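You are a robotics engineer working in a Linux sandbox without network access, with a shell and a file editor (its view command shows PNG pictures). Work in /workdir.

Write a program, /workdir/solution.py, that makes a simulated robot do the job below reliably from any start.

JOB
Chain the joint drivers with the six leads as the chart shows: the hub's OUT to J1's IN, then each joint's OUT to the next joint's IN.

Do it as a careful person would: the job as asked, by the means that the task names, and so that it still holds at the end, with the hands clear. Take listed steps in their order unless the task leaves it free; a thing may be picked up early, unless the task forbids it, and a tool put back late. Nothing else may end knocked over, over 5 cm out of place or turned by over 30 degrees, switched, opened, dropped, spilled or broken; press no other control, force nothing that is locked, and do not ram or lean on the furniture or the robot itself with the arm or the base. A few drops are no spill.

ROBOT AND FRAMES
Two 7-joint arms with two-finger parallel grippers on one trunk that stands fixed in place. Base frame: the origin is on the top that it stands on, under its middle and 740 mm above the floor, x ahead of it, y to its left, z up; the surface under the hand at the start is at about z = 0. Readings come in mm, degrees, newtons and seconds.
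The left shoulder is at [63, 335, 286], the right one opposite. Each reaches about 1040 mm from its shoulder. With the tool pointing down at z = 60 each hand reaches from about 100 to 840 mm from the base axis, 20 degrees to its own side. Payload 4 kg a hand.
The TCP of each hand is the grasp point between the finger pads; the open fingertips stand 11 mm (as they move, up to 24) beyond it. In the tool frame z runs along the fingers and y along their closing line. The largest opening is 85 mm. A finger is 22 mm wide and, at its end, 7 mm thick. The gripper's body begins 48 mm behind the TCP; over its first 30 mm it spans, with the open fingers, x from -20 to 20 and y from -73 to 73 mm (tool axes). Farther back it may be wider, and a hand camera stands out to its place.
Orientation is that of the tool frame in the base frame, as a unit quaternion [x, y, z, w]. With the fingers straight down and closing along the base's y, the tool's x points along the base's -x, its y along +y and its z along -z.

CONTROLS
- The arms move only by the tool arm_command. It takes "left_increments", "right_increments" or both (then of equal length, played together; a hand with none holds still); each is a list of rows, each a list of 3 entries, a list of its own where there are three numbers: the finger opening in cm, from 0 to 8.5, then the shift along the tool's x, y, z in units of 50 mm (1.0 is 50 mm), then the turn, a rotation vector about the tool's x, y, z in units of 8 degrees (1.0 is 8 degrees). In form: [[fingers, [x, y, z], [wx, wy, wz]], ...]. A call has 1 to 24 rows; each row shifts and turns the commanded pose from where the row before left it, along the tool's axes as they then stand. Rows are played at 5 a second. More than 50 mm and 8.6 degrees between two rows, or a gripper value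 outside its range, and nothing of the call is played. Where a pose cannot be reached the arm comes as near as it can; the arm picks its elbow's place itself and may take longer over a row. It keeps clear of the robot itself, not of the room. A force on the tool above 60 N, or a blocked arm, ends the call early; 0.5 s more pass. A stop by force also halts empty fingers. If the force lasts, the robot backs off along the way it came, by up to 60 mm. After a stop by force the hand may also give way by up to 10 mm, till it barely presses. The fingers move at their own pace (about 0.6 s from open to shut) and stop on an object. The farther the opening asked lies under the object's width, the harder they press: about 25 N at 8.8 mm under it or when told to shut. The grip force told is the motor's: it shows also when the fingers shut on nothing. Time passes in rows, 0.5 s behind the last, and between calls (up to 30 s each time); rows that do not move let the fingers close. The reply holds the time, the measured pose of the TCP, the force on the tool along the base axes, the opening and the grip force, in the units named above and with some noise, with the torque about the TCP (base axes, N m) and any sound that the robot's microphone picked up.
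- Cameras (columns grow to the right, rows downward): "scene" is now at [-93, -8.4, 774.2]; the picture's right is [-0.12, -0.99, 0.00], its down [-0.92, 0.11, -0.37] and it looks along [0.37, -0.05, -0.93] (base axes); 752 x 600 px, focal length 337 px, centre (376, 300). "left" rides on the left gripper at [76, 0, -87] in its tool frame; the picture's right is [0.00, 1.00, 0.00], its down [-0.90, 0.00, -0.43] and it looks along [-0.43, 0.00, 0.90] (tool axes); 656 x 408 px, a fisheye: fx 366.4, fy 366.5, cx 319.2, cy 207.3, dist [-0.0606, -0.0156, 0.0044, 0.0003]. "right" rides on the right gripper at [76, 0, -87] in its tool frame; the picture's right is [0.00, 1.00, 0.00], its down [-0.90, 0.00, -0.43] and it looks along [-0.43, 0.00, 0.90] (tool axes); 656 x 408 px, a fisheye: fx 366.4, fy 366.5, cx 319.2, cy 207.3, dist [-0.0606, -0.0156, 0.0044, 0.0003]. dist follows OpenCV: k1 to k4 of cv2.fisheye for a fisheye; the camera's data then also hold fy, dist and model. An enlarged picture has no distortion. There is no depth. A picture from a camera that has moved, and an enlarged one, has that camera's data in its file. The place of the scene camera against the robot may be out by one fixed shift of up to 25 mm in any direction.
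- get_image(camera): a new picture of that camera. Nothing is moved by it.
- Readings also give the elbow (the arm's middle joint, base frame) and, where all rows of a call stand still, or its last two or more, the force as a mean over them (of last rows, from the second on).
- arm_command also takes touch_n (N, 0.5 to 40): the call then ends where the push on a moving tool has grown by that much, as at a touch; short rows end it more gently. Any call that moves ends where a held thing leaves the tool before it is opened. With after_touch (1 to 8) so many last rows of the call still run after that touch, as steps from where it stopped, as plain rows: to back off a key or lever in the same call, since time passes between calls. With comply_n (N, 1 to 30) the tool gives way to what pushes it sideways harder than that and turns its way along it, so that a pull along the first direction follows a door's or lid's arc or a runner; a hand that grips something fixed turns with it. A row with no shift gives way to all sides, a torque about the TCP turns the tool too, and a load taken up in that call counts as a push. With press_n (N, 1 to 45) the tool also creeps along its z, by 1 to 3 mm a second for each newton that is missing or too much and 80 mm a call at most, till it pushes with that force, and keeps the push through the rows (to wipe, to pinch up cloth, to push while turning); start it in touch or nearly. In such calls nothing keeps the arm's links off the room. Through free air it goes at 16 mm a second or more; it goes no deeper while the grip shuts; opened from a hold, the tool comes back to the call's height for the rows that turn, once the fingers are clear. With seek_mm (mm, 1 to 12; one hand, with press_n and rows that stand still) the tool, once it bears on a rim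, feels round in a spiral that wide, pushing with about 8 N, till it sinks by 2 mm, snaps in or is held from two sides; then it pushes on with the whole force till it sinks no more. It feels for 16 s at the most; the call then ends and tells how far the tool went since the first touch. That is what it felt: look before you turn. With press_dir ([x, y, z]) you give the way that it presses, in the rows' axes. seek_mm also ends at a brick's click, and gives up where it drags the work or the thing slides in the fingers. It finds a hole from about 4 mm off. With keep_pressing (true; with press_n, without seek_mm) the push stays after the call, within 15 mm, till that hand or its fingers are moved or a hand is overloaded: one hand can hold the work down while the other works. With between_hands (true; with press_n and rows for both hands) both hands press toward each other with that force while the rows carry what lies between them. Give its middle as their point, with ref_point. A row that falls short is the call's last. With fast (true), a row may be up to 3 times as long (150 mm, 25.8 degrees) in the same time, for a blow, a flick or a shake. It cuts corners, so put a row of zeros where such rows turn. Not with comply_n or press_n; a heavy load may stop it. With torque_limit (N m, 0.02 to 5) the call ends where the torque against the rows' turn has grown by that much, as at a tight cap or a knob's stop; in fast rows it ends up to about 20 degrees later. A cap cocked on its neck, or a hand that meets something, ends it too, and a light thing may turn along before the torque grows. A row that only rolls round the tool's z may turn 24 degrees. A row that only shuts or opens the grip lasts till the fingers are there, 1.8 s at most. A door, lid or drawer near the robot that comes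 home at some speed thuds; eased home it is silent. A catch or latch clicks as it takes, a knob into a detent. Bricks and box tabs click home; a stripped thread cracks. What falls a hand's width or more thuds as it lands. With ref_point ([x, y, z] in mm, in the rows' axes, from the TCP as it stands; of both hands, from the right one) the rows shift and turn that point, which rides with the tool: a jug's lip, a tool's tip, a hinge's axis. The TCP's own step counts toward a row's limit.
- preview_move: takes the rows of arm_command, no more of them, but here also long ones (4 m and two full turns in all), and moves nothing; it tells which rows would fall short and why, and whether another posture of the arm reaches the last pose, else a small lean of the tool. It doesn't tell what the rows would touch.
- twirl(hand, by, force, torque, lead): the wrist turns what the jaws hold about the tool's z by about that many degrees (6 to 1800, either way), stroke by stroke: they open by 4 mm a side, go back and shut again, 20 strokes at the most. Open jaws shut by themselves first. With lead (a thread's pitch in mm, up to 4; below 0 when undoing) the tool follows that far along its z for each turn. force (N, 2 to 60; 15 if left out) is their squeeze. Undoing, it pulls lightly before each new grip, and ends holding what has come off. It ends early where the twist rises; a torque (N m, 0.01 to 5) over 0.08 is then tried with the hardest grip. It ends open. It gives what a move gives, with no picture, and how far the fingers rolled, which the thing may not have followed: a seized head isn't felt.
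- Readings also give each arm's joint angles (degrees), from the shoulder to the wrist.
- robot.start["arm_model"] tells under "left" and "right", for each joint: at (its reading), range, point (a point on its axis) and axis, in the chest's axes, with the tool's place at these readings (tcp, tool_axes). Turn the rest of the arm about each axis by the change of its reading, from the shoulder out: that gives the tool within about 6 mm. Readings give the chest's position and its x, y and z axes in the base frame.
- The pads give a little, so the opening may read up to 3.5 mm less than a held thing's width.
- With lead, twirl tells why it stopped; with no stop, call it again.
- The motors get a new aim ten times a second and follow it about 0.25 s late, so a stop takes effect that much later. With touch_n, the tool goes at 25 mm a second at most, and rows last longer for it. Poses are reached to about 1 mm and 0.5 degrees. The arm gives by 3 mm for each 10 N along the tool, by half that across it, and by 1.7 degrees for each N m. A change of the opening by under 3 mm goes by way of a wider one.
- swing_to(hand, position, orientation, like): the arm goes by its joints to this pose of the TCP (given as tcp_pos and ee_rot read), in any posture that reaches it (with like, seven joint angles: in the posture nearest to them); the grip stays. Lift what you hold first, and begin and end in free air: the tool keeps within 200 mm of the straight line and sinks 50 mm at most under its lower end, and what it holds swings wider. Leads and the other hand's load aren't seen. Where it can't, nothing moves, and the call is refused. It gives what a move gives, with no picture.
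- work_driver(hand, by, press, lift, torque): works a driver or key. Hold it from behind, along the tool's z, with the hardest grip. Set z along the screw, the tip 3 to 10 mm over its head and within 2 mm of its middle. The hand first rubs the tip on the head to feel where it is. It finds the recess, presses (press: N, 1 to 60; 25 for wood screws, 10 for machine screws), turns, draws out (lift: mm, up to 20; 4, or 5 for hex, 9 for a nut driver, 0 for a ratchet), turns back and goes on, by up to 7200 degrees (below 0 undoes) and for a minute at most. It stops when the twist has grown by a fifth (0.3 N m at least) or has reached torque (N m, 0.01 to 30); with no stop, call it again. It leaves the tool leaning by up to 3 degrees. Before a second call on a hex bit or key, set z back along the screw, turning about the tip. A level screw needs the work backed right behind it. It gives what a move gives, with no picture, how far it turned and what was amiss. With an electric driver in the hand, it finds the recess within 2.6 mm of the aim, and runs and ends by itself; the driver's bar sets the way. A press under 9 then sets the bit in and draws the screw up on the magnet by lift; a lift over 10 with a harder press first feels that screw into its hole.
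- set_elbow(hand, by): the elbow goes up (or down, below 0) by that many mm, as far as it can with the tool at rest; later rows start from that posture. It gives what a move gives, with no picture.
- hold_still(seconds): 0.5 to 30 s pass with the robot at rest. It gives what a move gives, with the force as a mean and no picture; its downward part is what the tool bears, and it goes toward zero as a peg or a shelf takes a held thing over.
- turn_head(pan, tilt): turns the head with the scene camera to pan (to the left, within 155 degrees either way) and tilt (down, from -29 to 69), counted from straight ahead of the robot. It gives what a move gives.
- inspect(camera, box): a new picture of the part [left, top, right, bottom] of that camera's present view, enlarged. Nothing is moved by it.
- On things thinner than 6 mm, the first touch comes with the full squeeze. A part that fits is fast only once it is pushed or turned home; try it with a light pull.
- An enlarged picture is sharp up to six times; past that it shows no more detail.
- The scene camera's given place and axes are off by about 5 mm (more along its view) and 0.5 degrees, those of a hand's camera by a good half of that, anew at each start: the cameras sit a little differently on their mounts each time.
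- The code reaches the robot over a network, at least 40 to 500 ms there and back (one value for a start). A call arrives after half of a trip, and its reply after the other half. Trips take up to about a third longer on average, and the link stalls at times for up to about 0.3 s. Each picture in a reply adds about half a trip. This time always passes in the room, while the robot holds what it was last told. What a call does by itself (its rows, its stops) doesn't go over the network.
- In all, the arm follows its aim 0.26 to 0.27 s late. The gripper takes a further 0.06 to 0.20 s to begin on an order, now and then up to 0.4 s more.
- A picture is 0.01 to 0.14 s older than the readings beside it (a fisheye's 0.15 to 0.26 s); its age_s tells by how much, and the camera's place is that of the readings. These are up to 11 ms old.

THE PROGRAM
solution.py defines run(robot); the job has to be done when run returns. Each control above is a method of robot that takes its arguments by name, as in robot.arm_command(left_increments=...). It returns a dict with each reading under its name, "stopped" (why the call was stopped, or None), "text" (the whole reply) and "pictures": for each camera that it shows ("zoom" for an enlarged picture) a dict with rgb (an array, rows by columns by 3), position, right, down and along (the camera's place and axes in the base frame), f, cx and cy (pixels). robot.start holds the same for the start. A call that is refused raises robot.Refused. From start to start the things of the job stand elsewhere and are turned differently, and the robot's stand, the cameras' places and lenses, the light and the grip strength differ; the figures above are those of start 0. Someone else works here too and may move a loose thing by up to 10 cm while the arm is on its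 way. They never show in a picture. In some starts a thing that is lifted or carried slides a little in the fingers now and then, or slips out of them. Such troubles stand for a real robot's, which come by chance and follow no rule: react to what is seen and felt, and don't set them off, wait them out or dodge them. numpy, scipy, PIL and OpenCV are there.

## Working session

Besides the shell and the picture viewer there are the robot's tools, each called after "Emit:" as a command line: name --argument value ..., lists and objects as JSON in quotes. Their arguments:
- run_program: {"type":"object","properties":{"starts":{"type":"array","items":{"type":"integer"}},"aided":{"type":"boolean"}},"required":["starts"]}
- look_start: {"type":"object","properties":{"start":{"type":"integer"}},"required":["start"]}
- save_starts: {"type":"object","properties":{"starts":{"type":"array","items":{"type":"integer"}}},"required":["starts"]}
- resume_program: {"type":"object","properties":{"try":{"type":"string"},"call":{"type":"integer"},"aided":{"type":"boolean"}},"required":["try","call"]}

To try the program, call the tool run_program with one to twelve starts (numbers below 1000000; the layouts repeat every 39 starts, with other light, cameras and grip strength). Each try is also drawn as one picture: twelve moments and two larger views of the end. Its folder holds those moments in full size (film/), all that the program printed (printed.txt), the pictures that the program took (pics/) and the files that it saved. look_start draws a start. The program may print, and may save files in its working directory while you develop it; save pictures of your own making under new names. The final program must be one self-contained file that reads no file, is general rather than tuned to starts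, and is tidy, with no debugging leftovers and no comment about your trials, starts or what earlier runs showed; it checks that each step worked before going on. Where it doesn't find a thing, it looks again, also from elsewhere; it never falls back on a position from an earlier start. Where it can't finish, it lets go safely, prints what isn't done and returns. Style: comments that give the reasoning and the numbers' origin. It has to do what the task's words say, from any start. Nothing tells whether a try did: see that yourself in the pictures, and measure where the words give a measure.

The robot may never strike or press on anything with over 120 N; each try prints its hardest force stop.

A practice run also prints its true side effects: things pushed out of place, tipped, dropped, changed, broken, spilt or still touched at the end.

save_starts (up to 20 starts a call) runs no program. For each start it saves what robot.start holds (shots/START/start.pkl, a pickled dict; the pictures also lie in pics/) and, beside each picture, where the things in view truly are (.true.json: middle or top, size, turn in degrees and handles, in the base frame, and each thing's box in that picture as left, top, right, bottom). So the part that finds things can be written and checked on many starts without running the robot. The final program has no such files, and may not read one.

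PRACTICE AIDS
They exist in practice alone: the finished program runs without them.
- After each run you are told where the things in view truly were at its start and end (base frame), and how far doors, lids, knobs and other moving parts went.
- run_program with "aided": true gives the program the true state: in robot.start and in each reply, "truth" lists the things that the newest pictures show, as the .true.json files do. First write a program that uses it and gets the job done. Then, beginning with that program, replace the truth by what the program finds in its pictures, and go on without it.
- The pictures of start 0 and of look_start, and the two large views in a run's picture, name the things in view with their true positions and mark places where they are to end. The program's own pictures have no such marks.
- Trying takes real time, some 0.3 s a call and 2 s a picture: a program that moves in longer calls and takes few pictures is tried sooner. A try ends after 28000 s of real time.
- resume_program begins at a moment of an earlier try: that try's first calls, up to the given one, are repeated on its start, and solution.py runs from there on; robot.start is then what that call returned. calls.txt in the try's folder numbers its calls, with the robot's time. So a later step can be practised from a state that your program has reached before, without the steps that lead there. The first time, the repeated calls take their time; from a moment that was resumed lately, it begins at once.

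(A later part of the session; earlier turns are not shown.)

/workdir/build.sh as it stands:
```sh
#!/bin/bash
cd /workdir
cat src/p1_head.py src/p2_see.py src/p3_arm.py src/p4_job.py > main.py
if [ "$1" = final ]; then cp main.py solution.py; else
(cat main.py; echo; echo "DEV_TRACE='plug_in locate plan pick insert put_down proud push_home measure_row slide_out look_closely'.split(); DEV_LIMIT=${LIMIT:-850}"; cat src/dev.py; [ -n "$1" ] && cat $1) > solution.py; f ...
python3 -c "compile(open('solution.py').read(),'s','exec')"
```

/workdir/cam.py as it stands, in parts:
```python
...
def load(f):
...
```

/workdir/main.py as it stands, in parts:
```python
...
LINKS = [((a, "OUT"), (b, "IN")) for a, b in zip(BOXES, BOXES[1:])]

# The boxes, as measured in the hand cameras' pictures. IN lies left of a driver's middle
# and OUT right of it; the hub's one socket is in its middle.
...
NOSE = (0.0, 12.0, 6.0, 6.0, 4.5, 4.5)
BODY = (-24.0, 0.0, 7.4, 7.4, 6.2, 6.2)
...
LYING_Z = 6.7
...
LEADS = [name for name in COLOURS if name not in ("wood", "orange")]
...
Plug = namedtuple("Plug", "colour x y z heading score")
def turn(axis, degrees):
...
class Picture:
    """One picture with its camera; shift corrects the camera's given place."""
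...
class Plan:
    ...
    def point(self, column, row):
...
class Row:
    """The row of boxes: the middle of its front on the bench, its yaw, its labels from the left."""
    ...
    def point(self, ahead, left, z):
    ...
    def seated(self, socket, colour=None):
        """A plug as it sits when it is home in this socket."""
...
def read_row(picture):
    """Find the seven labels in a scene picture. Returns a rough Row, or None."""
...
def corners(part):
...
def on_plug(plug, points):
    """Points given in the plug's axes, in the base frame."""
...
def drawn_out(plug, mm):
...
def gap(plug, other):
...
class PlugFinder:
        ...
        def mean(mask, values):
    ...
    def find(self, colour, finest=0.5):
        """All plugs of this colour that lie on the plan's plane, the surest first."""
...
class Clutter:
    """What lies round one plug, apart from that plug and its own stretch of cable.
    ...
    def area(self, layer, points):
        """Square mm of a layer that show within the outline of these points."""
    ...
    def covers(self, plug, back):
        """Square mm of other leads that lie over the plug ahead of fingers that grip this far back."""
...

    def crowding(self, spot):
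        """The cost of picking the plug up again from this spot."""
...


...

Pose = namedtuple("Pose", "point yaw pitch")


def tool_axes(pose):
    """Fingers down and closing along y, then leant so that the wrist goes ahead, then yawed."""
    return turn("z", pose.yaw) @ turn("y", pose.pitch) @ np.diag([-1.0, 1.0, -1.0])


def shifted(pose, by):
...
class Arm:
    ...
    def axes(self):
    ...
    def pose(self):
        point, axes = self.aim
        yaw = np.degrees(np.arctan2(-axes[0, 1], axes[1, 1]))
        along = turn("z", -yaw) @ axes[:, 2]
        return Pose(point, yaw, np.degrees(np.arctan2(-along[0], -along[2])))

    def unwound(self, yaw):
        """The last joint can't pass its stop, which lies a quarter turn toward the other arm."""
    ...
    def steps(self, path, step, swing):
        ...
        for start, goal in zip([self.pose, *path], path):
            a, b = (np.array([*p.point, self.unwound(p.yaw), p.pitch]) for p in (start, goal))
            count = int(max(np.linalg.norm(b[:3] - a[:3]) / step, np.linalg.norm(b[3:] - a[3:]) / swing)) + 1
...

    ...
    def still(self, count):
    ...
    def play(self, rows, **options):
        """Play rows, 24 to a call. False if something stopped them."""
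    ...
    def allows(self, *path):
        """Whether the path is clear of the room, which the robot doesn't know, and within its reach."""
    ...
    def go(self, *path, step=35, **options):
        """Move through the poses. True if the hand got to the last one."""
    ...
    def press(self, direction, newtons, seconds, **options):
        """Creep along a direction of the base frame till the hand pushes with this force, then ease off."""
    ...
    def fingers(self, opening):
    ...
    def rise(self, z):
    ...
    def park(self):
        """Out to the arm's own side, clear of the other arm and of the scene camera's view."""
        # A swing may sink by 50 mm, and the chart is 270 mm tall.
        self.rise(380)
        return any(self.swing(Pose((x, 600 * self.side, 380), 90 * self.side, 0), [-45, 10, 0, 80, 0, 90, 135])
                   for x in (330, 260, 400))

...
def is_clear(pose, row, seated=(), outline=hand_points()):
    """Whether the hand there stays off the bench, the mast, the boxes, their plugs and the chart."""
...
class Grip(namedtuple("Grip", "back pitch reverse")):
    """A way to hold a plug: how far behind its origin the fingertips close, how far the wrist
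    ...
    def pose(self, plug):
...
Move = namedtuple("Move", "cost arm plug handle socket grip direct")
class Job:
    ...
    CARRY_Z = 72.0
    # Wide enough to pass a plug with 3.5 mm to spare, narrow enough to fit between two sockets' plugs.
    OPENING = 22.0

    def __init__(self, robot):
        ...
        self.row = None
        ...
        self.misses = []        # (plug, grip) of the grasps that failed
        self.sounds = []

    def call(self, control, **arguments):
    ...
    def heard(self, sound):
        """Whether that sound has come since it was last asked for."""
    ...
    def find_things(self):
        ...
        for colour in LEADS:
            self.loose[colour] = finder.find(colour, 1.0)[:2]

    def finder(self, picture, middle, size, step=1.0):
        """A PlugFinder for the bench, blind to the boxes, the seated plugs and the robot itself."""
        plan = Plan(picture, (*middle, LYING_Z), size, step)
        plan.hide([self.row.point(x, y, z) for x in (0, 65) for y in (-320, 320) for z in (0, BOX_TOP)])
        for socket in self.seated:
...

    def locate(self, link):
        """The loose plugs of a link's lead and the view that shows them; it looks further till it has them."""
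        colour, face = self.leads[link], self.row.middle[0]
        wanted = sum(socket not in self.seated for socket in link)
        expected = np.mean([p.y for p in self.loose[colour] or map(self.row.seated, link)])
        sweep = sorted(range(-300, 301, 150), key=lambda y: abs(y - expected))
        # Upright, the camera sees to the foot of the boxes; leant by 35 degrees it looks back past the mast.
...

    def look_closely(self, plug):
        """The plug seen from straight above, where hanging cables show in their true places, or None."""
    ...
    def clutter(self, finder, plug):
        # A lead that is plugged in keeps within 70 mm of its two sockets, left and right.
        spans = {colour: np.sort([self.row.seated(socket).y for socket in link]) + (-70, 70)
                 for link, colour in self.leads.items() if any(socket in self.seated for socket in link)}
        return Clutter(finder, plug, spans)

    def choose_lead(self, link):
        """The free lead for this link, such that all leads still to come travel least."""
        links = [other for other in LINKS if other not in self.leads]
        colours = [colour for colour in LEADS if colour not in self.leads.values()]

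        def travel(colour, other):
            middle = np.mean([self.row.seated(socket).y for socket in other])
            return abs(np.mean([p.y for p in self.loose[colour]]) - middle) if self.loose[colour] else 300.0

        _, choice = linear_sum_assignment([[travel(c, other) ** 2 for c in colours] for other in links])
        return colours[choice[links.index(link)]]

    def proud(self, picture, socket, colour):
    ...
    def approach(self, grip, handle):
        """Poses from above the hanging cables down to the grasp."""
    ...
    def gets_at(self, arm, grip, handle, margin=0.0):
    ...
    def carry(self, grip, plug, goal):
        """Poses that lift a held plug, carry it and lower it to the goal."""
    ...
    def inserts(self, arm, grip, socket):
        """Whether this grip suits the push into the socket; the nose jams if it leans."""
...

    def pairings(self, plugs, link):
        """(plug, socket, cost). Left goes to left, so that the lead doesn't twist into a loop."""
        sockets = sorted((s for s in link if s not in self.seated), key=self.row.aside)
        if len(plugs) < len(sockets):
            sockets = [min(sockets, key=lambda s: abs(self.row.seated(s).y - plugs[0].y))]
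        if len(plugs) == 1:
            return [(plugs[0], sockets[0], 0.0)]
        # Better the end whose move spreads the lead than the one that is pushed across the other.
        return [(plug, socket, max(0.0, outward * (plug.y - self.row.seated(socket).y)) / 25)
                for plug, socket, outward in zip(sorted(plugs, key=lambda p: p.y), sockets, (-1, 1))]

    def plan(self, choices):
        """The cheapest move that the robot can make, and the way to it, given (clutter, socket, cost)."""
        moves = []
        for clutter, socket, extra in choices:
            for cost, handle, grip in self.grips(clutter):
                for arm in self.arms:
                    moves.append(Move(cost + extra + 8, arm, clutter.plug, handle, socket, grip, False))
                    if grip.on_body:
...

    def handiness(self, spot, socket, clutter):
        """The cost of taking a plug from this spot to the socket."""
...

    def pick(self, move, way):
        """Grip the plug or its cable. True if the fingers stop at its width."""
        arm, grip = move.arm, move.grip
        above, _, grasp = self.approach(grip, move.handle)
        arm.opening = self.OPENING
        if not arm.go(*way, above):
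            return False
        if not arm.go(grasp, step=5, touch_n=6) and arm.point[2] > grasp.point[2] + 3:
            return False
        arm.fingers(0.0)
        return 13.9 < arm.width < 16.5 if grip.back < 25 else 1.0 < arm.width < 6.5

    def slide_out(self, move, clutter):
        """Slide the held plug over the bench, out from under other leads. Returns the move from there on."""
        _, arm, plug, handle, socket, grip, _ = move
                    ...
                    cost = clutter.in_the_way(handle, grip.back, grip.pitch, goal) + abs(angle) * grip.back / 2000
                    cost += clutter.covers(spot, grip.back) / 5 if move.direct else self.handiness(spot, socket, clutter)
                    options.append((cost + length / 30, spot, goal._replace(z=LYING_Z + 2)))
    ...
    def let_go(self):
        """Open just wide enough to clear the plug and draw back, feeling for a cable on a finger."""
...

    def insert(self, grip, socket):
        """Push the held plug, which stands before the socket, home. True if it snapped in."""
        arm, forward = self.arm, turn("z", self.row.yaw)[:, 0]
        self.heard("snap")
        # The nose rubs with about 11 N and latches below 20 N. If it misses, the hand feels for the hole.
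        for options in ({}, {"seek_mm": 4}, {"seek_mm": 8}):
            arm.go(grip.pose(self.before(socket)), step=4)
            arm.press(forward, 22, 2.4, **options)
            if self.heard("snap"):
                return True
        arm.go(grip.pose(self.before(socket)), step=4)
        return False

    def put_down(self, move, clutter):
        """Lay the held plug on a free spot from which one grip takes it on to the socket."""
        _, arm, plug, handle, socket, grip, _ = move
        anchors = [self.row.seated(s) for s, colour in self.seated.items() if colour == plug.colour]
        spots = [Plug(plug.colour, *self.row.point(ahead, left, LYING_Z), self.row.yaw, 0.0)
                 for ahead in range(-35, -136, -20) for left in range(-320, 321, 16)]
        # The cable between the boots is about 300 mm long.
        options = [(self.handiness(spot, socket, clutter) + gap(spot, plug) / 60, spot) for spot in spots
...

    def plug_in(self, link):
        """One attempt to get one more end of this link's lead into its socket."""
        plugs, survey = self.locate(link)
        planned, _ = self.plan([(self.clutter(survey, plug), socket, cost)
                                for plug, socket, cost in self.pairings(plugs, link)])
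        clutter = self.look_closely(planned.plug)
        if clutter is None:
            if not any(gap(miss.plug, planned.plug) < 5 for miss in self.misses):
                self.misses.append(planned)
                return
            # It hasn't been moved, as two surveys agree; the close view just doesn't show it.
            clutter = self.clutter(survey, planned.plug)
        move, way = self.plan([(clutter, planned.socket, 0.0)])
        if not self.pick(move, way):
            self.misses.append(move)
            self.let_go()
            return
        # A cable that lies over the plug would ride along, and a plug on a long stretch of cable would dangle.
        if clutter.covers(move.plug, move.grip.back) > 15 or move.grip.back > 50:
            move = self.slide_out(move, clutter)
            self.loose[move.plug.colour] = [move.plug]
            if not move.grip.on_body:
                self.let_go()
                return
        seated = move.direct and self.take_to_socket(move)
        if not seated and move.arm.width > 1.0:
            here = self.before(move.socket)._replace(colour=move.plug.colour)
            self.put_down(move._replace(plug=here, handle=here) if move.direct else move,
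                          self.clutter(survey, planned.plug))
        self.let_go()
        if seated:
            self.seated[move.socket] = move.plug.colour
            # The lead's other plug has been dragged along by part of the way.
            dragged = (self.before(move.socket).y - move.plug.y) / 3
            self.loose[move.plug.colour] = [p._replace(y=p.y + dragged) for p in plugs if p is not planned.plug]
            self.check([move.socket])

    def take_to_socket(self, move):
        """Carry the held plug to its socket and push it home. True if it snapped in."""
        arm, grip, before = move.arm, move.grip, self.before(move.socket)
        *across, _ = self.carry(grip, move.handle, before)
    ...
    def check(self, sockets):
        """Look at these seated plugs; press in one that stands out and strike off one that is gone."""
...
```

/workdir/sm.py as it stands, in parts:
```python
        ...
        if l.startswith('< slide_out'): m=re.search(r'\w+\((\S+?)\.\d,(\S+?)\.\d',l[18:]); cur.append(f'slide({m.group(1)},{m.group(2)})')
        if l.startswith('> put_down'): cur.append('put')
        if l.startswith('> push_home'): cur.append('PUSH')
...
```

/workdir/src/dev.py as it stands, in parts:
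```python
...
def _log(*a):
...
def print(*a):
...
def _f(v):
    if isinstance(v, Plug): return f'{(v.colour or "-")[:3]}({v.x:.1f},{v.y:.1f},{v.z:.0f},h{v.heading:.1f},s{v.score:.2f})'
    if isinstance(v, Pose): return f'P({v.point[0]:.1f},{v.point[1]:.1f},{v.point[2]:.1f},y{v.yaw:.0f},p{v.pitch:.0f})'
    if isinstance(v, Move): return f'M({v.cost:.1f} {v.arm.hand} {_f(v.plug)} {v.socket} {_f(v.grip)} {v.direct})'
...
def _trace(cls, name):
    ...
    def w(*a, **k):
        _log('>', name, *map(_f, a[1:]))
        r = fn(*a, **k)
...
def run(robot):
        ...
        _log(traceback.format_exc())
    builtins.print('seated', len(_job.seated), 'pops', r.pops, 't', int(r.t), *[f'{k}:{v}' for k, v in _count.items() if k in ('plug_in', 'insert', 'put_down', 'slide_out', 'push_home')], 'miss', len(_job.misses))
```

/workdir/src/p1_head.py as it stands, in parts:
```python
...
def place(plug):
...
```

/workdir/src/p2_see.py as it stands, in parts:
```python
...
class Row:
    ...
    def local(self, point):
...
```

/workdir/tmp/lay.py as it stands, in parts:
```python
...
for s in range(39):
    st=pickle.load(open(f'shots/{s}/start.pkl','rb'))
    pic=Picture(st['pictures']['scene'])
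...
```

View /workdir/tmp/m.png

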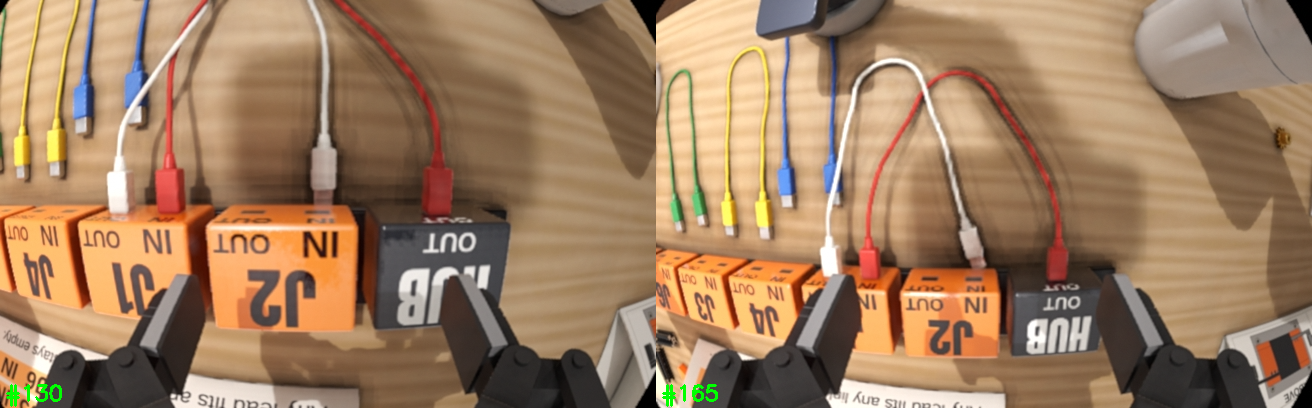

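```bash
cd /workdir && mkdir -p bak && cp -r src bak/src_014 && python3 - <<'E'
import re
def sub(path, old, new, count=1):
    s=open(path).read()
    assert s.count(old)>=1, (path, old[:60])
    open(path,'w').write(s.replace(old,new,count))
A='src/p3_arm.py'; J='src/p4_job.py'
sub(A,'''Pose = namedtuple("Pose", "point yaw pitch")


def tool_axes(pose):
    """Fingers down and closing along y, then leant so that the wrist goes ahead, then yawed."""
    return turn("z", pose.yaw) @ turn("y", pose.pitch) @ np.diag([-1.0, 1.0, -1.0])
''','''# With all angles zero the fingers point down and close along y. Pitch leans the wrist ahead.
Pose = namedtuple("Pose", "point yaw pitch roll", defaults=[0.0])
DOWN = np.diag([-1.0, 1.0, -1.0])


def tool_axes(pose):
    return turn("ZXY", [pose.yaw, pose.roll, pose.pitch]) @ DOWN


def pose_of(point, axes):
    yaw, roll, pitch = Rotation.from_matrix(axes @ DOWN).as_euler("ZXY", degrees=True)
    return Pose(point, yaw, pitch, roll)


def pivoted(pose, plug, axis, degrees):
    """The pose turned about one of a plug's axes through the tip of its nose."""
    own, tip = turn("z", plug.heading), on_plug(plug, [NOSE[1], 0.0, 0.0])
    matrix = own @ turn(axis, degrees) @ own.T
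    return pose_of(tip + matrix @ (pose.point - tip), matrix @ tool_axes(pose))
''')
sub(A,'''        point, axes = self.aim
        yaw = np.degrees(np.arctan2(-axes[0, 1], axes[1, 1]))
        along = turn("z", -yaw) @ axes[:, 2]
        return Pose(point, yaw, np.degrees(np.arctan2(-along[0], -along[2])))
''','''        return pose_of(*self.aim)
''')
sub(A,"self.unwound(p.yaw), p.pitch])","self.unwound(p.yaw), p.pitch, p.roll])")
sub(A,'''        # A swing may sink by 50 mm, and the chart is 270 mm tall.
        self.rise(380)
''','''        # A swing may sink by 50 mm, and the chart is 270 mm tall. It bulges toward the wall
        # behind the chart, unless the hand is first drawn in as close to the shoulder as it will end.
        self.rise(200)
        outward = (self.point - self.shoulder) * (1, 1, 0)
        x, y, _ = self.shoulder + outward * 370 / np.linalg.norm(outward)
        self.go(Pose((max(x, 230), y, 380), 0, 0))
''')

sub(J,'''    # Wide enough to pass''','''    # From this height a whole lead, 370 mm long when it hangs, clears them too.
    FETCH_Z = 410.0
    # Wide enough to pass''')
sub(J,'''            self.loose[colour] = finder.find(colour, 1.0)[:2]
''','''            self.loose[colour] = finder.find(colour, 1.0)[:2]
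        # The mast or an arm may hide a lead from the head.
        for colour in LEADS:
            if not self.loose[colour]:
                self.locate(colour, 2, np.interp(LEADS.index(colour), (0, 5), (200, -300)))
''') if False else None
sub(J,'''    def locate(self, link):
        """The loose plugs of a link's lead and the view that shows them; it looks further till it has them."""
        colour, face = self.leads[link], self.row.middle[0]
        wanted = sum(socket not in self.seated for socket in link)
        expected = np.mean([p.y for p in self.loose[colour] or map(self.row.seated, link)])
''','''    def locate(self, colour):
        """A lead's loose plugs and the view that shows them; it looks further till it has them."""
        face, wanted = self.row.middle[0], 2 - list(self.seated.values()).count(colour)
        # A lead that hasn't been seen yet is most likely hidden by the mast.
        expected = np.mean([p.y for p in self.loose[colour]] or 0.0)
''')
sub(J,'''            self.loose[colour] = finder.find(colour, 1.0)[:2]
''','''            self.loose[colour] = finder.find(colour, 1.0)[:2]
            if not self.loose[colour]:
                self.locate(colour)
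''')
sub(J,'''        spans = {colour: np.sort([self.row.seated(socket).y for socket in link]) + (-70, 70)
                 for link, colour in self.leads.items() if any(socket in self.seated for socket in link)}
        return Clutter(finder, plug, spans)

    def choose_lead(self, link):
        """The free lead for this link, such that all leads still to come travel least."""
        links = [other for other in LINKS if other not in self.leads]
        colours = [colour for colour in LEADS if colour not in self.leads.values()]

        def travel(colour, other):
            middle = np.mean([self.row.seated(socket).y for socket in other])
            return abs(np.mean([p.y for p in self.loose[colour]]) - middle) if self.loose[colour] else 300.0

        _, choice = linear_sum_assignment([[travel(c, other) ** 2 for c in colours] for other in links])
        return colours[choice[links.index(link)]]
''','''        spans = {colour: self.span(link) + (-70, 70)
                 for link, colour in self.leads.items() if any(socket in self.seated for socket in link)}
        return Clutter(finder, plug, spans)

    def span(self, link):
        return np.sort([self.row.seated(socket).y for socket in link])

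    def buried(self, plug, link):
        """Under how many of the links before this one a plug lies; one just beside it counts in part."""
        return sum(np.clip(min(plug.y - low, high - plug.y) / 50 + 0.7, 0, 1)
                   for low, high in map(self.span, LINKS[:LINKS.index(link)]))

    def travel(self, link, colour):
        return abs(np.mean([p.y for p in self.loose[colour]]) - self.span(link).mean())

    def choose_lead(self, link):
        """The free lead for this link, such that the leads still to come don't get buried under it.

        That matters more than a short way: a buried lead is hard to grip and ends up woven into the others.
        """
        links = [other for other in LINKS if other not in self.leads]
        colours = [colour for colour in LEADS if colour not in self.leads.values()]
        _, choice = linear_sum_assignment(
            [[min(self.travel(other, colour) / self.FAR, 1) ** 2
              + np.mean([self.buried(plug, other) for plug in self.loose[colour]])
              for colour in colours] for other in links])
        return colours[choice[links.index(link)]]
''')
sub(J,'''    # Wide enough to pass''','''    # A lead that lies this far from its link would drag its other plug through them.
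    FAR = 280.0
    # Wide enough to pass''')
E
./build.sh; cat > tmp/t_assign.py <<'E'
import sys,pickle,numpy as np,cv2,os
sys.path.insert(0,'.')
from main import *
if not os.path.exists('tmp/lay.pkl'):
    out={}
    for s in range(39):
        st=pickle.load(open(f'shots/{s}/start.pkl','rb'))
        pic=Picture(st['pictures']['scene']); row=read_row(pic)
        j=Job.__new__(Job); j.row=row; j.seated={}
        f=j.finder(pic,(90,-50),(380,1000))
        out[s]=(row.middle,row.yaw,row.labels,{c:[tuple(p) for p in f.find(c,1.0)[:2]] for c in LEADS})
    pickle.dump(out,open('tmp/lay.pkl','wb'))
for s,(m,yaw,labels,loose) in pickle.load(open('tmp/lay.pkl','rb')).items():
    j=Job.__new__(Job); j.row=Row(m,yaw,labels); j.leads={}; j.loose={c:[Plug(*p) for p in v] for c,v in loose.items()}
    miss=[c for c in LEADS if not j.loose[c]]
    for c in miss: j.loose[c]=[Plug(c,100,m[1]+np.interp(LEADS.index(c),(0,5),(280,-260)),7,0,1)]
    for l in LINKS: j.leads[l]=j.choose_lead(l)
    print(s,''.join(c[0] for c in j.leads.values()),' '.join(f'{np.mean([j.buried(p,l) for p in j.loose[c]]):.1f}/{j.travel(l,c):3.0f}' for l,c in j.leads.items()),*miss)
E
python3 tmp/t_assign.py
```

```text
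0 wrbygp 0.0/ 38 0.5/141 0.3/  9 0.6/ 14 0.0/ 41 0.0/103
1 wbygpr 0.0/ 31 0.3/ 50 0.0/ 70 0.5/ 38 0.0/142 0.5/485
2 wbyrgp 0.0/  6 0.1/ 76 0.0/ 84 0.3/331 0.1/ 25 0.1/ 79
3 wbygpr 0.0/  6 0.1/ 70 0.0/112 0.0/114 0.0/134 0.7/464
4 wbygpr 0.0/ 20 0.2/ 69 0.0/106 0.0/123 0.0/102 0.6/476
5 wbygpr 0.0/ 29 0.0/ 88 0.0/ 89 0.5/ 30 0.0/107 0.4/488
6 wbygpr 0.0/ 24 0.3/ 56 0.0/ 65 0.0/112 0.0/142 0.4/496
7 wbygpr 0.0/ 36 0.0/ 95 0.0/101 0.4/ 41 0.1/ 28 0.4/494
8 wbyrgp 0.0/ 40 0.1/ 56 0.0/ 84 0.7/296 0.0/ 39 0.0/ 86
9 rwbygp 0.0/  1 1.0/ 24 0.7/ 18 1.0/ 12 0.0/ 37 0.0/ 88
10 wbyrgp 0.0/ 21 0.6/ 28 0.0/ 74 0.3/337 0.1/ 25 0.0/ 70
11 wbyrgp 0.0/  0 0.1/ 76 0.0/ 87 0.0/360 0.1/ 30 0.3/ 57
12 wrbygp 0.0/ 18 0.1/180 0.2/  9 0.5/ 34 0.0/ 34 0.4/ 44
13 wbygpr 0.0/ 17 0.1/ 54 0.0/ 76 0.0/ 93 0.0/119 0.6/473
14 wbygpr 0.0/ 23 0.1/ 70 0.0/ 89 0.0/ 94 0.0/102 0.6/468
15 wbyrgp 0.0/ 72 0.1/ 79 0.0/ 65 0.7/292 0.0/ 42 0.0/ 90
16 wbygpr 0.0/ 34 0.0/ 83 0.0/104 0.0/111 0.0/ 77 0.6/474
17 wbrygp 0.0/ 35 0.5/ 38 0.7/205 0.2/ 51 0.0/ 32 0.4/ 45
18 wbygpr 0.0/ 22 0.0/ 90 0.0/ 89 0.1/ 74 0.0/100 0.2/514
19 wbygpr 0.0/ 28 0.1/ 78 0.0/ 80 0.0/117 0.0/133 0.3/504
20 wbygpr 0.0/ 14 0.3/ 55 0.0/ 86 0.0/104 0.0/133 0.6/470
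21 wbyrgp 0.0/  1 0.2/ 63 0.0/ 96 0.0/366 0.1/ 26 0.0/ 73
22 wbygpr 0.0/ 12 0.1/ 78 0.0/ 86 0.0/ 84 0.0/ 57 0.4/499
23 wbygpr 0.0/ 15 0.0/ 90 0.0/ 69 0.0/111 0.0/ 60 0.6/470
24 wbygpr 0.0/ 29 0.0/ 87 0.0/ 94 0.0/128 0.0/ 54 0.4/498
25 wbyrgp 0.0/ 21 0.0/ 92 0.0/ 66 0.6/308 0.1/ 25 0.1/ 72
26 wrbygp 0.0/ 38 0.8/113 0.5/  5 0.5/ 35 0.2/ 16 0.3/ 57
27 wbygpr 0.0/ 23 0.7/ 22 0.0/ 64 0.0/ 83 0.0/114 0.5/476
28 wbygrp 0.0/ 22 0.0/ 79 0.0/103 0.0/107 0.0/444 0.1/ 70
29 wbygpr 0.0/ 27 0.2/ 68 0.0/ 69 0.4/ 42 0.0/116 0.5/482
30 wbygpr 0.0/ 15 0.5/ 35 0.0/ 68 0.0/118 0.0/ 94 0.2/510
31 wbygpr 0.0/ 41 0.0/ 82 0.0/100 0.0/114 0.0/ 64 0.8/468
32 wbygrp 0.0/ 26 0.1/ 75 0.0/ 79 0.1/ 76 0.4/402 0.2/ 67
33 wbygpr 0.0/ 68 0.8/  1 0.0/ 44 0.0/ 94 0.1/ 27 0.5/479
34 wbygpr 0.0/ 48 0.4/ 49 0.0/ 82 0.0/101 0.0/143 0.8/461
35 wbygpr 0.0/ 29 0.0/106 0.0/ 56 0.0/ 86 0.0/124 0.7/463
36 wbygpr 0.0/ 99 0.2/ 62 0.0/107 0.0/ 88 0.0/136 0.7/463
37 wbygrp 0.0/ 25 0.0/ 94 0.0/ 89 0.0/ 92 0.4/400 0.1/ 80
38 wbygpr 0.0/ 38 0.3/ 56 0.0/ 71 0.0/ 87 0.0/125 0.3/508
```

```bash
cd /workdir && cat > ed.py <<'E'
A='src/p3_arm.py'; J='src/p4_job.py'; S='src/p2_see.py'; H='src/p1_head.py'; D='src/dev.py'
def sub(path, old, new):
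    s=open(path).read()
    assert s.count(old)==1, (path, s.count(old), old[:60])
    open(path,'w').write(s.replace(old,new))
def method(path, name, new):
    """replace a whole method/function by name"""
    import re
    s=open(path).read()
    m=re.search(r'^( *)def '+name+r'\(.*?(?=^\s*\n(?:\1| {0,4})(?:def |class |@|# -)|\Z)', s, re.S|re.M)
    assert m, name
    open(path,'w').write(s[:m.start()]+new.strip('\n')+'\n'+s[m.end():])
E
python3 - <<'E'
from ed import *
method(J,'buried','''
    def buried(self, plug, link):
        """Under how many of the links before this one a plug lies; one just beside it counts in part."""
        # A lead that is plugged in reaches about 150 mm out from the boxes.
        near = np.clip((self.row.local(place(plug))[0] + 190) / 40, 0, 1)
        return near * sum(np.clip(min(plug.y - low, high - plug.y) / 50 + 0.7, 0, 1)
                          for low, high in map(self.span, LINKS[:LINKS.index(link)]))
''')
method(J,'choose_lead','''
    def choose_lead(self, link):
        """The free lead for this link, such that the leads still to come don't get buried under it.

        That matters more than a short way: a buried lead is hard to grip and ends up woven into the others.
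        """
        links = [other for other in LINKS if other not in self.leads]
        colours = [colour for colour in LEADS if colour not in self.leads.values()]

        def cost(other, colour):
            way = self.travel(other, colour) / self.FAR
            buried = np.mean([self.buried(plug, other) for plug in self.loose[colour]])
            # For the last link the bench is free, so a far lead can be lifted out and brought over whole.
            return 0.5 + buried / 2 if way > 1 and other == LINKS[-1] else (2 * way) ** 4 / 4 + buried

        _, choice = linear_sum_assignment([[cost(other, colour) for colour in colours] for other in links])
        return colours[choice[links.index(link)]]
''')
E
./build.sh; python3 tmp/t_assign.py | awk '{print $1,$2}' | tr '\n' ';'
```

```text
0 wrbygp;1 wbygpr;2 wbygpr;3 wbygpr;4 wbygpr;5 wbgypr;6 wbygpr;7 wbygpr;8 wbygpr;9 wbrygp;10 wbygpr;11 wbygpr;12 wbygpr;13 wbygpr;14 wbygpr;15 wbygpr;16 wbygpr;17 wbygpr;18 wbygpr;19 wbygpr;20 wbygpr;21 wbygpr;22 wbygpr;23 wbygpr;24 wbygpr;25 wbygpr;26 wbygpr;27 wbygpr;28 wbygpr;29 wbygpr;30 wbygpr;31 wbygpr;32 wbygpr;33 bwygpr;34 wbygpr;35 wbygpr;36 wbygpr;37 wbygpr;38 wbygpr;
```

```bash
cd /workdir && python3 - <<'E'
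from ed import *
sub(J,"return 0.5 + buried / 2 if way > 1 and other == LINKS[-1] else (2 * way) ** 4 / 4 + buried","return 0.2 + buried / 2 if way > 1 and other == LINKS[-1] else 2 * way ** 4 + buried")
method(J,'pairings','''
    def pairings(self, plugs, link):
        """(plug, socket, cost). The lead's left leg goes to the left, so that it doesn't twist into a loop."""
        sockets = sorted((s for s in link if s not in self.seated), key=self.row.aside)
        if len(plugs) < len(sockets):
            sockets = [min(sockets, key=lambda s: abs(self.row.seated(s).y - plugs[0].y))]
        if len(plugs) == 1:
            return [(plugs[0], sockets[0], 0.0)]
        # The legs are compared half way to the bend, since the plugs themselves may lie crossed.
        plugs = sorted(plugs, key=lambda p: drawn_out(p, 85).y)
        # Better the end whose move spreads the lead than the one that is pushed across the other.
        return [(plug, socket, max(0.0, outward * (plug.y - self.row.seated(socket).y)) / 10)
                for plug, socket, outward in zip(plugs, sockets, (-1, 1))]
''')
sub(J,"def plan(self, choices):","def plan(self, choices, arms):")
sub(J,'''                for arm in self.arms:
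                    moves.append(Move(cost + extra + 8''','''                for arm in arms:
                    moves.append(Move(cost + extra + 8''')
method(J,'handiness','''
    def handiness(self, spot, socket):
        """The cost of taking a plug from this spot to the socket."""
        grips = (Grip(back, pitch, reverse) for reverse in (False, True) for pitch in (0, 10, 20) for back in (14, 23))
        # The margin allows for the plug springing back a little when it is let go.
        costs = (grip.pitch / 10 + 3 * grip.reverse for grip in grips for arm in self.arms
                 if self.gets_at(arm, grip, spot, 8) and self.inserts(arm, grip, socket))
        return next(costs, 20)

    def spots(self, colour):
        """Places for a plug in front of the row, pointing at it."""
        return [Plug(colour, *self.row.point(ahead, left, LYING_Z), self.row.yaw, 0.0)
                for ahead in range(-35, -136, -20) for left in range(-320, 321, 16)]
''')
sub(J,"cost += clutter.covers(spot, grip.back) / 5 if move.direct else self.handiness(spot, socket, clutter)",
"""cost += (clutter.covers(spot, grip.back) / 5 if move.direct
                             else self.handiness(spot, socket) + clutter.crowding(spot))""")
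method(J,'pick','''
    def pick(self, move, way):
        """Close the fingers on the plug or its cable. True if they stop on it."""
        arm, grip = move.arm, move.grip
        above, _, grasp = self.approach(grip, move.handle)
        arm.opening = self.OPENING
        if not arm.go(*way, above):
            return False
        if not arm.go(grasp, step=5, touch_n=6) and arm.point[2] > grasp.point[2] + 3:
            return False
        arm.fingers(0.0)
        # The body measures 13 by 15 mm and 19.6 across its corners; the cable is 4 mm thick.
        return 8.5 < arm.width < 20.5 if grip.back < 25 else 1.0 < arm.width < 6.5
''')
method(J,'insert','''
    def insert(self, grip, socket):
        """Push the held plug, which stands before the socket, home. True if it snapped in."""
        arm, before = self.arm, self.before(socket)
        self.heard("snap")
        # The nose jams if it is over 5 degrees askew. A cable that runs over another lead lifts its plug's
        # tail, so nose-down tilts are tried first. The tip of such a nose lay 2 mm low, on the bench;
        # that of one which lay on something was high.
        for tilt, rise, seek in ((0, 0, None), (9, 2, 4), (0, 0, 8), (18, 2, 4), (-9, -5, 5)):
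            pose = shifted(pivoted(grip.pose(before), before, "y", -tilt), [0, 0, rise])
            if tilt and not arm.allows(pose):
                continue
            arm.go(pose, step=4)
            # The nose rubs with about 11 N and latches below 20 N.
            arm.press(turn("z", self.row.yaw)[:, 0], 22, 2.4, **({"seek_mm": seek} if seek else {}))
            if self.heard("snap"):
                return True
            arm.go(pose, step=4)
        return False
''')
method(J,'put_down','''
    def put_down(self, move, clutter, twin, roll=0):
        """Lay the held plug on a free spot from which one grip takes it on to the socket.

        The twin is the lead's other plug. With a roll, the plug is turned about its length on the way.
        """
        _, arm, plug, handle, socket, grip, _ = move
        link = next(link for link in LINKS if socket in link)
        side = np.sign(self.row.seated(socket).y - self.span(link).mean())

        def cost(spot):
            # Crossing its twin would twist the lead, and crossing other leads may wind it round them.
            crossed = max(0.0, 40 - side * (spot.y - twin.y)) / 5 + clutter.crossed(spot) / 30
            return self.handiness(spot, socket) + clutter.crowding(spot) + crossed + gap(spot, plug) / 60

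        # The cable between the boots is about 300 mm long.
        spots = [spot for spot in self.spots(plug.colour)
                 if max(gap(spot, plug), gap(spot, twin)) < 220 and self.gets_at(arm, grip, spot)]
        for spot in sorted(spots, key=cost)[:25] + [handle]:
            # A rolled hand's lower finger hangs 10 mm under the plug.
            low = spot._replace(z=LYING_Z + (11 if roll else 1))
            *across, _ = self.carry(grip, handle, low)
            down = [pivoted(grip.pose(p), p, "x", roll) for p in (low._replace(z=self.CARRY_Z), low)]
            if arm.allows(*across, *down) and is_clear(down[-1], self.row, self.seated):
                arm.go(*across, down[0], step=20)
                arm.go(down[1], step=5, touch_n=5)
                self.loose[plug.colour] = [spot]
                return

    def fetch(self, move, link, twin):
        """Lift a whole lead by the held plug, carry it over the others and lay it down by its link."""
        _, arm, plug, _, socket, grip, _ = move
        other = link[socket == link[0]]
        # Let down slowly, a lead takes its U again, with the plugs 46 mm apart.
        aside = 46 * np.sign(self.row.aside(other) - self.row.aside(socket))

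        def cost(spot):
            ends = ((spot, socket), (spot._replace(y=spot.y + aside), other))
            # Beyond the row's ends there may be no bench.
            return sum(self.handiness(end, goal) + 30 * self.buried(end, link) + gap(end, self.before(goal)) / 60
                       + max(0.0, abs(self.row.local(place(end))[1]) - 330) for end, goal in ends)

        spots = [spot for spot in self.spots(plug.colour) if gap(spot, self.before(socket)) < 200]
        for spot in sorted(spots, key=cost):
            # The plug may as well be let go with its nose down, if the arm has to lean more than it did.
            for lean in (grip._replace(pitch=grip.pitch + more) for more in (0, 10, 20, 30)):
                top = plug._replace(x=200, y=np.clip(plug.y, -170, 170), z=self.FETCH_Z, heading=0)
                lift = [self.carry(grip, move.handle, top)[0], grip.pose(top)]
                # The hanging plug meets the bench first, and must not swing onto the boxes.
                over = [lean.pose(drawn_out(spot, 25)._replace(z=z)) for z in (self.FETCH_Z, 250)]
                down = [lean.pose(spot._replace(z=z)) for z in (self.CARRY_Z, LYING_Z + 1)]
                if self.gets_at(arm, lean, spot) and arm.allows(*lift, *over, *down):
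                    if not arm.go(*lift, step=5, touch_n=7):
                        return self.put_down(move, None, twin)
                    arm.go(over[0], step=12)
                    arm.play(arm.still(10))
                    arm.go(over[1], down[0], step=12)
                    arm.go(down[1], step=5, touch_n=5)
                    self.loose[plug.colour] = [spot, spot._replace(y=spot.y + aside)]
                    return
''')
method(J,'plug_in','''
    def plug_in(self, link):
        """One attempt to get one more end of this link's lead into its socket."""
        colour = self.leads[link]
        plugs, survey = self.locate(colour)
        far = self.travel(link, colour) > self.FAR and not any(socket in self.seated for socket in link)
        # Only the arm on the link's own side reaches high enough over it to let a whole lead down.
        arms = [arm for arm in self.arms if not far or arm.side * self.span(link).mean() > 0]
        planned, _ = self.plan([(self.clutter(survey, plug), socket, cost)
                                for plug, socket, cost in self.pairings(plugs, link)], arms)
        around = self.clutter(survey, planned.plug)
        clutter = self.look_closely(planned.plug)
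        if clutter is None:
            if not any(gap(miss.plug, planned.plug) < 5 for miss in self.misses):
                self.misses.append(planned)
                return
            # It hasn't been moved, as two surveys agree; the close view just doesn't show it.
            clutter = around
        move, way = self.plan([(clutter, planned.socket, 0.0)], arms)
        if not self.pick(move, way):
            self.misses.append(move)
            self.let_go()
            return
        twins = [plug for plug in plugs if plug is not planned.plug]
        twin = (twins + [self.row.seated(s) for s in link if s != move.socket])[0]
        arm, grip, seated = move.arm, move.grip, False
        upright = grip.back > 25 or 13.9 < arm.width < 16.5
        # A cable that lies over the plug would ride along, and a plug on a long stretch of cable would dangle.
        if clutter.covers(move.plug, grip.back) > 15 or grip.back > 50:
            move = self.slide_out(move, clutter)
            self.loose[colour] = [move.plug]
            if not grip.on_body:
                self.let_go()
                return
        if far:
            self.fetch(move, link, twin)
        elif not upright:
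            # A lead whose bend stands on edge holds its plugs on their sides. It topples one way or the other.
            self.rolls += 1
            self.put_down(move, around, twin, roll=45 * (-1) ** self.rolls)
        elif not move.direct:
            self.put_down(move, around, twin)
        else:
            seated = self.take_to_socket(move)
            if not seated and arm.width > 1.0:
                here = self.before(move.socket)._replace(colour=colour)
                self.put_down(move._replace(plug=here, handle=here), around, twin)
        self.let_go()
        if seated:
            self.seated[move.socket] = colour
            self.loose[colour] = twins
            self.check([move.socket])
''')
sub(J,"        self.sounds = []\n","        self.rolls = 0          # how often a plug was found on its side\n        self.sounds = []\n")
sub(S,'''    def crowding(self, spot):''','''    def crossed(self, spot):
        """Square mm of hanging cable in a strip from the plug to this spot."""
        return self.area(self.hanging, np.vstack([on_plug(p, corners(BODY)) for p in (self.plug, spot)]))

    def crowding(self, spot):''')
sub(J,'''                    if not arm.go(*lift, step=5, touch_n=7):
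                        return self.put_down(move, None, twin)
''','''                    if not arm.go(*lift, step=5, touch_n=7):
                        self.misses.append(move)
                        arm.go(lift[0], grip.pose(move.handle._replace(z=LYING_Z + 3)), step=5, touch_n=7)
                        return
''')
sub(J,"def fetch(self, move, link, twin):","def fetch(self, move, link):")
sub(J,"self.fetch(move, link, twin)","self.fetch(move, link)")
sub(D,"f'P({v.point[0]:.1f},{v.point[1]:.1f},{v.point[2]:.1f},y{v.yaw:.0f},p{v.pitch:.0f})'","f'P({v.point[0]:.1f},{v.point[1]:.1f},{v.point[2]:.1f},y{v.yaw:.0f},p{v.pitch:.0f})'")
sub(D,"_log('>', name, *map(_f, a[1:]))","_log('>', name, *map(_f, a[1:]), k or '')")
sub(D,"'slide_out', 'push_home')]","'slide_out', 'push_home', 'fetch')]")
E
sed -i 's/slide_out look_closely/slide_out look_closely fetch/' build.sh
python3 - <<'E'
s=open('/workdir/sm.py').read()
s=s.replace("if l.startswith('> put_down'): cur.append('put')","if l.startswith('> put_down'): cur.append('ROLL' if 'roll' in l else 'put')\n        if l.startswith('> fetch'): cur.append('FETCH')\n        if 'leant' in l: cur.append(f'LEANT#{n}')\n        if l.startswith('PRINT Stop') or 'Traceback' in l: cur.append(l.strip())")
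open('/workdir/sm.py','w').write(s)
E
LIMIT=1100 ./build.sh; python3 tmp/t_assign.py | awk '{print $1,$2}' | tr '\n' ';'; python3 -m pyflakes main.py; grep -n "def " main.py | wc -l
```

```text
0 wbygpr;1 wbygpr;2 wbygpr;3 wbygpr;4 wbygpr;5 wbgypr;6 wbygpr;7 wbygpr;8 wbygpr;9 wbygpr;10 wbygpr;11 wbygpr;12 wbygpr;13 wbygpr;14 wbygpr;15 wbygpr;16 wbygpr;17 wbygpr;18 wbygpr;19 wbygpr;20 wbygpr;21 wbygpr;22 wbygpr;23 wbygpr;24 wbygpr;25 wbygpr;26 wbygpr;27 wbygpr;28 wbygpr;29 wbygpr;30 wbygpr;31 wbygpr;32 wbygpr;33 bwygpr;34 wbygpr;35 wbygpr;36 wbygpr;37 wbygpr;38 wbygpr;127
python3.13: No module named pyflakes
```

```bash
cd /workdir && python3 - <<'E'
from ed import *
sub(J,"(self.clutter(survey, plug), socket, cost)\n","(self.clutter(survey, plug), socket, 0.0 if far else cost)\n")
sub(J,"self.loose[colour] = twins\n","self.loose[colour] = twins or [move.plug]\n")
sub(J,"                arm.go(*across, down[0], step=20)\n","                # Fingers that stand too wide may hold another lead's cable as well.\n                arm.go(*across, down[0], **({\"step\": 5, \"touch_n\": 7} if roll else {\"step\": 20}))\n")
E
LIMIT=1100 ./build.sh
```

```text
(no output)
```

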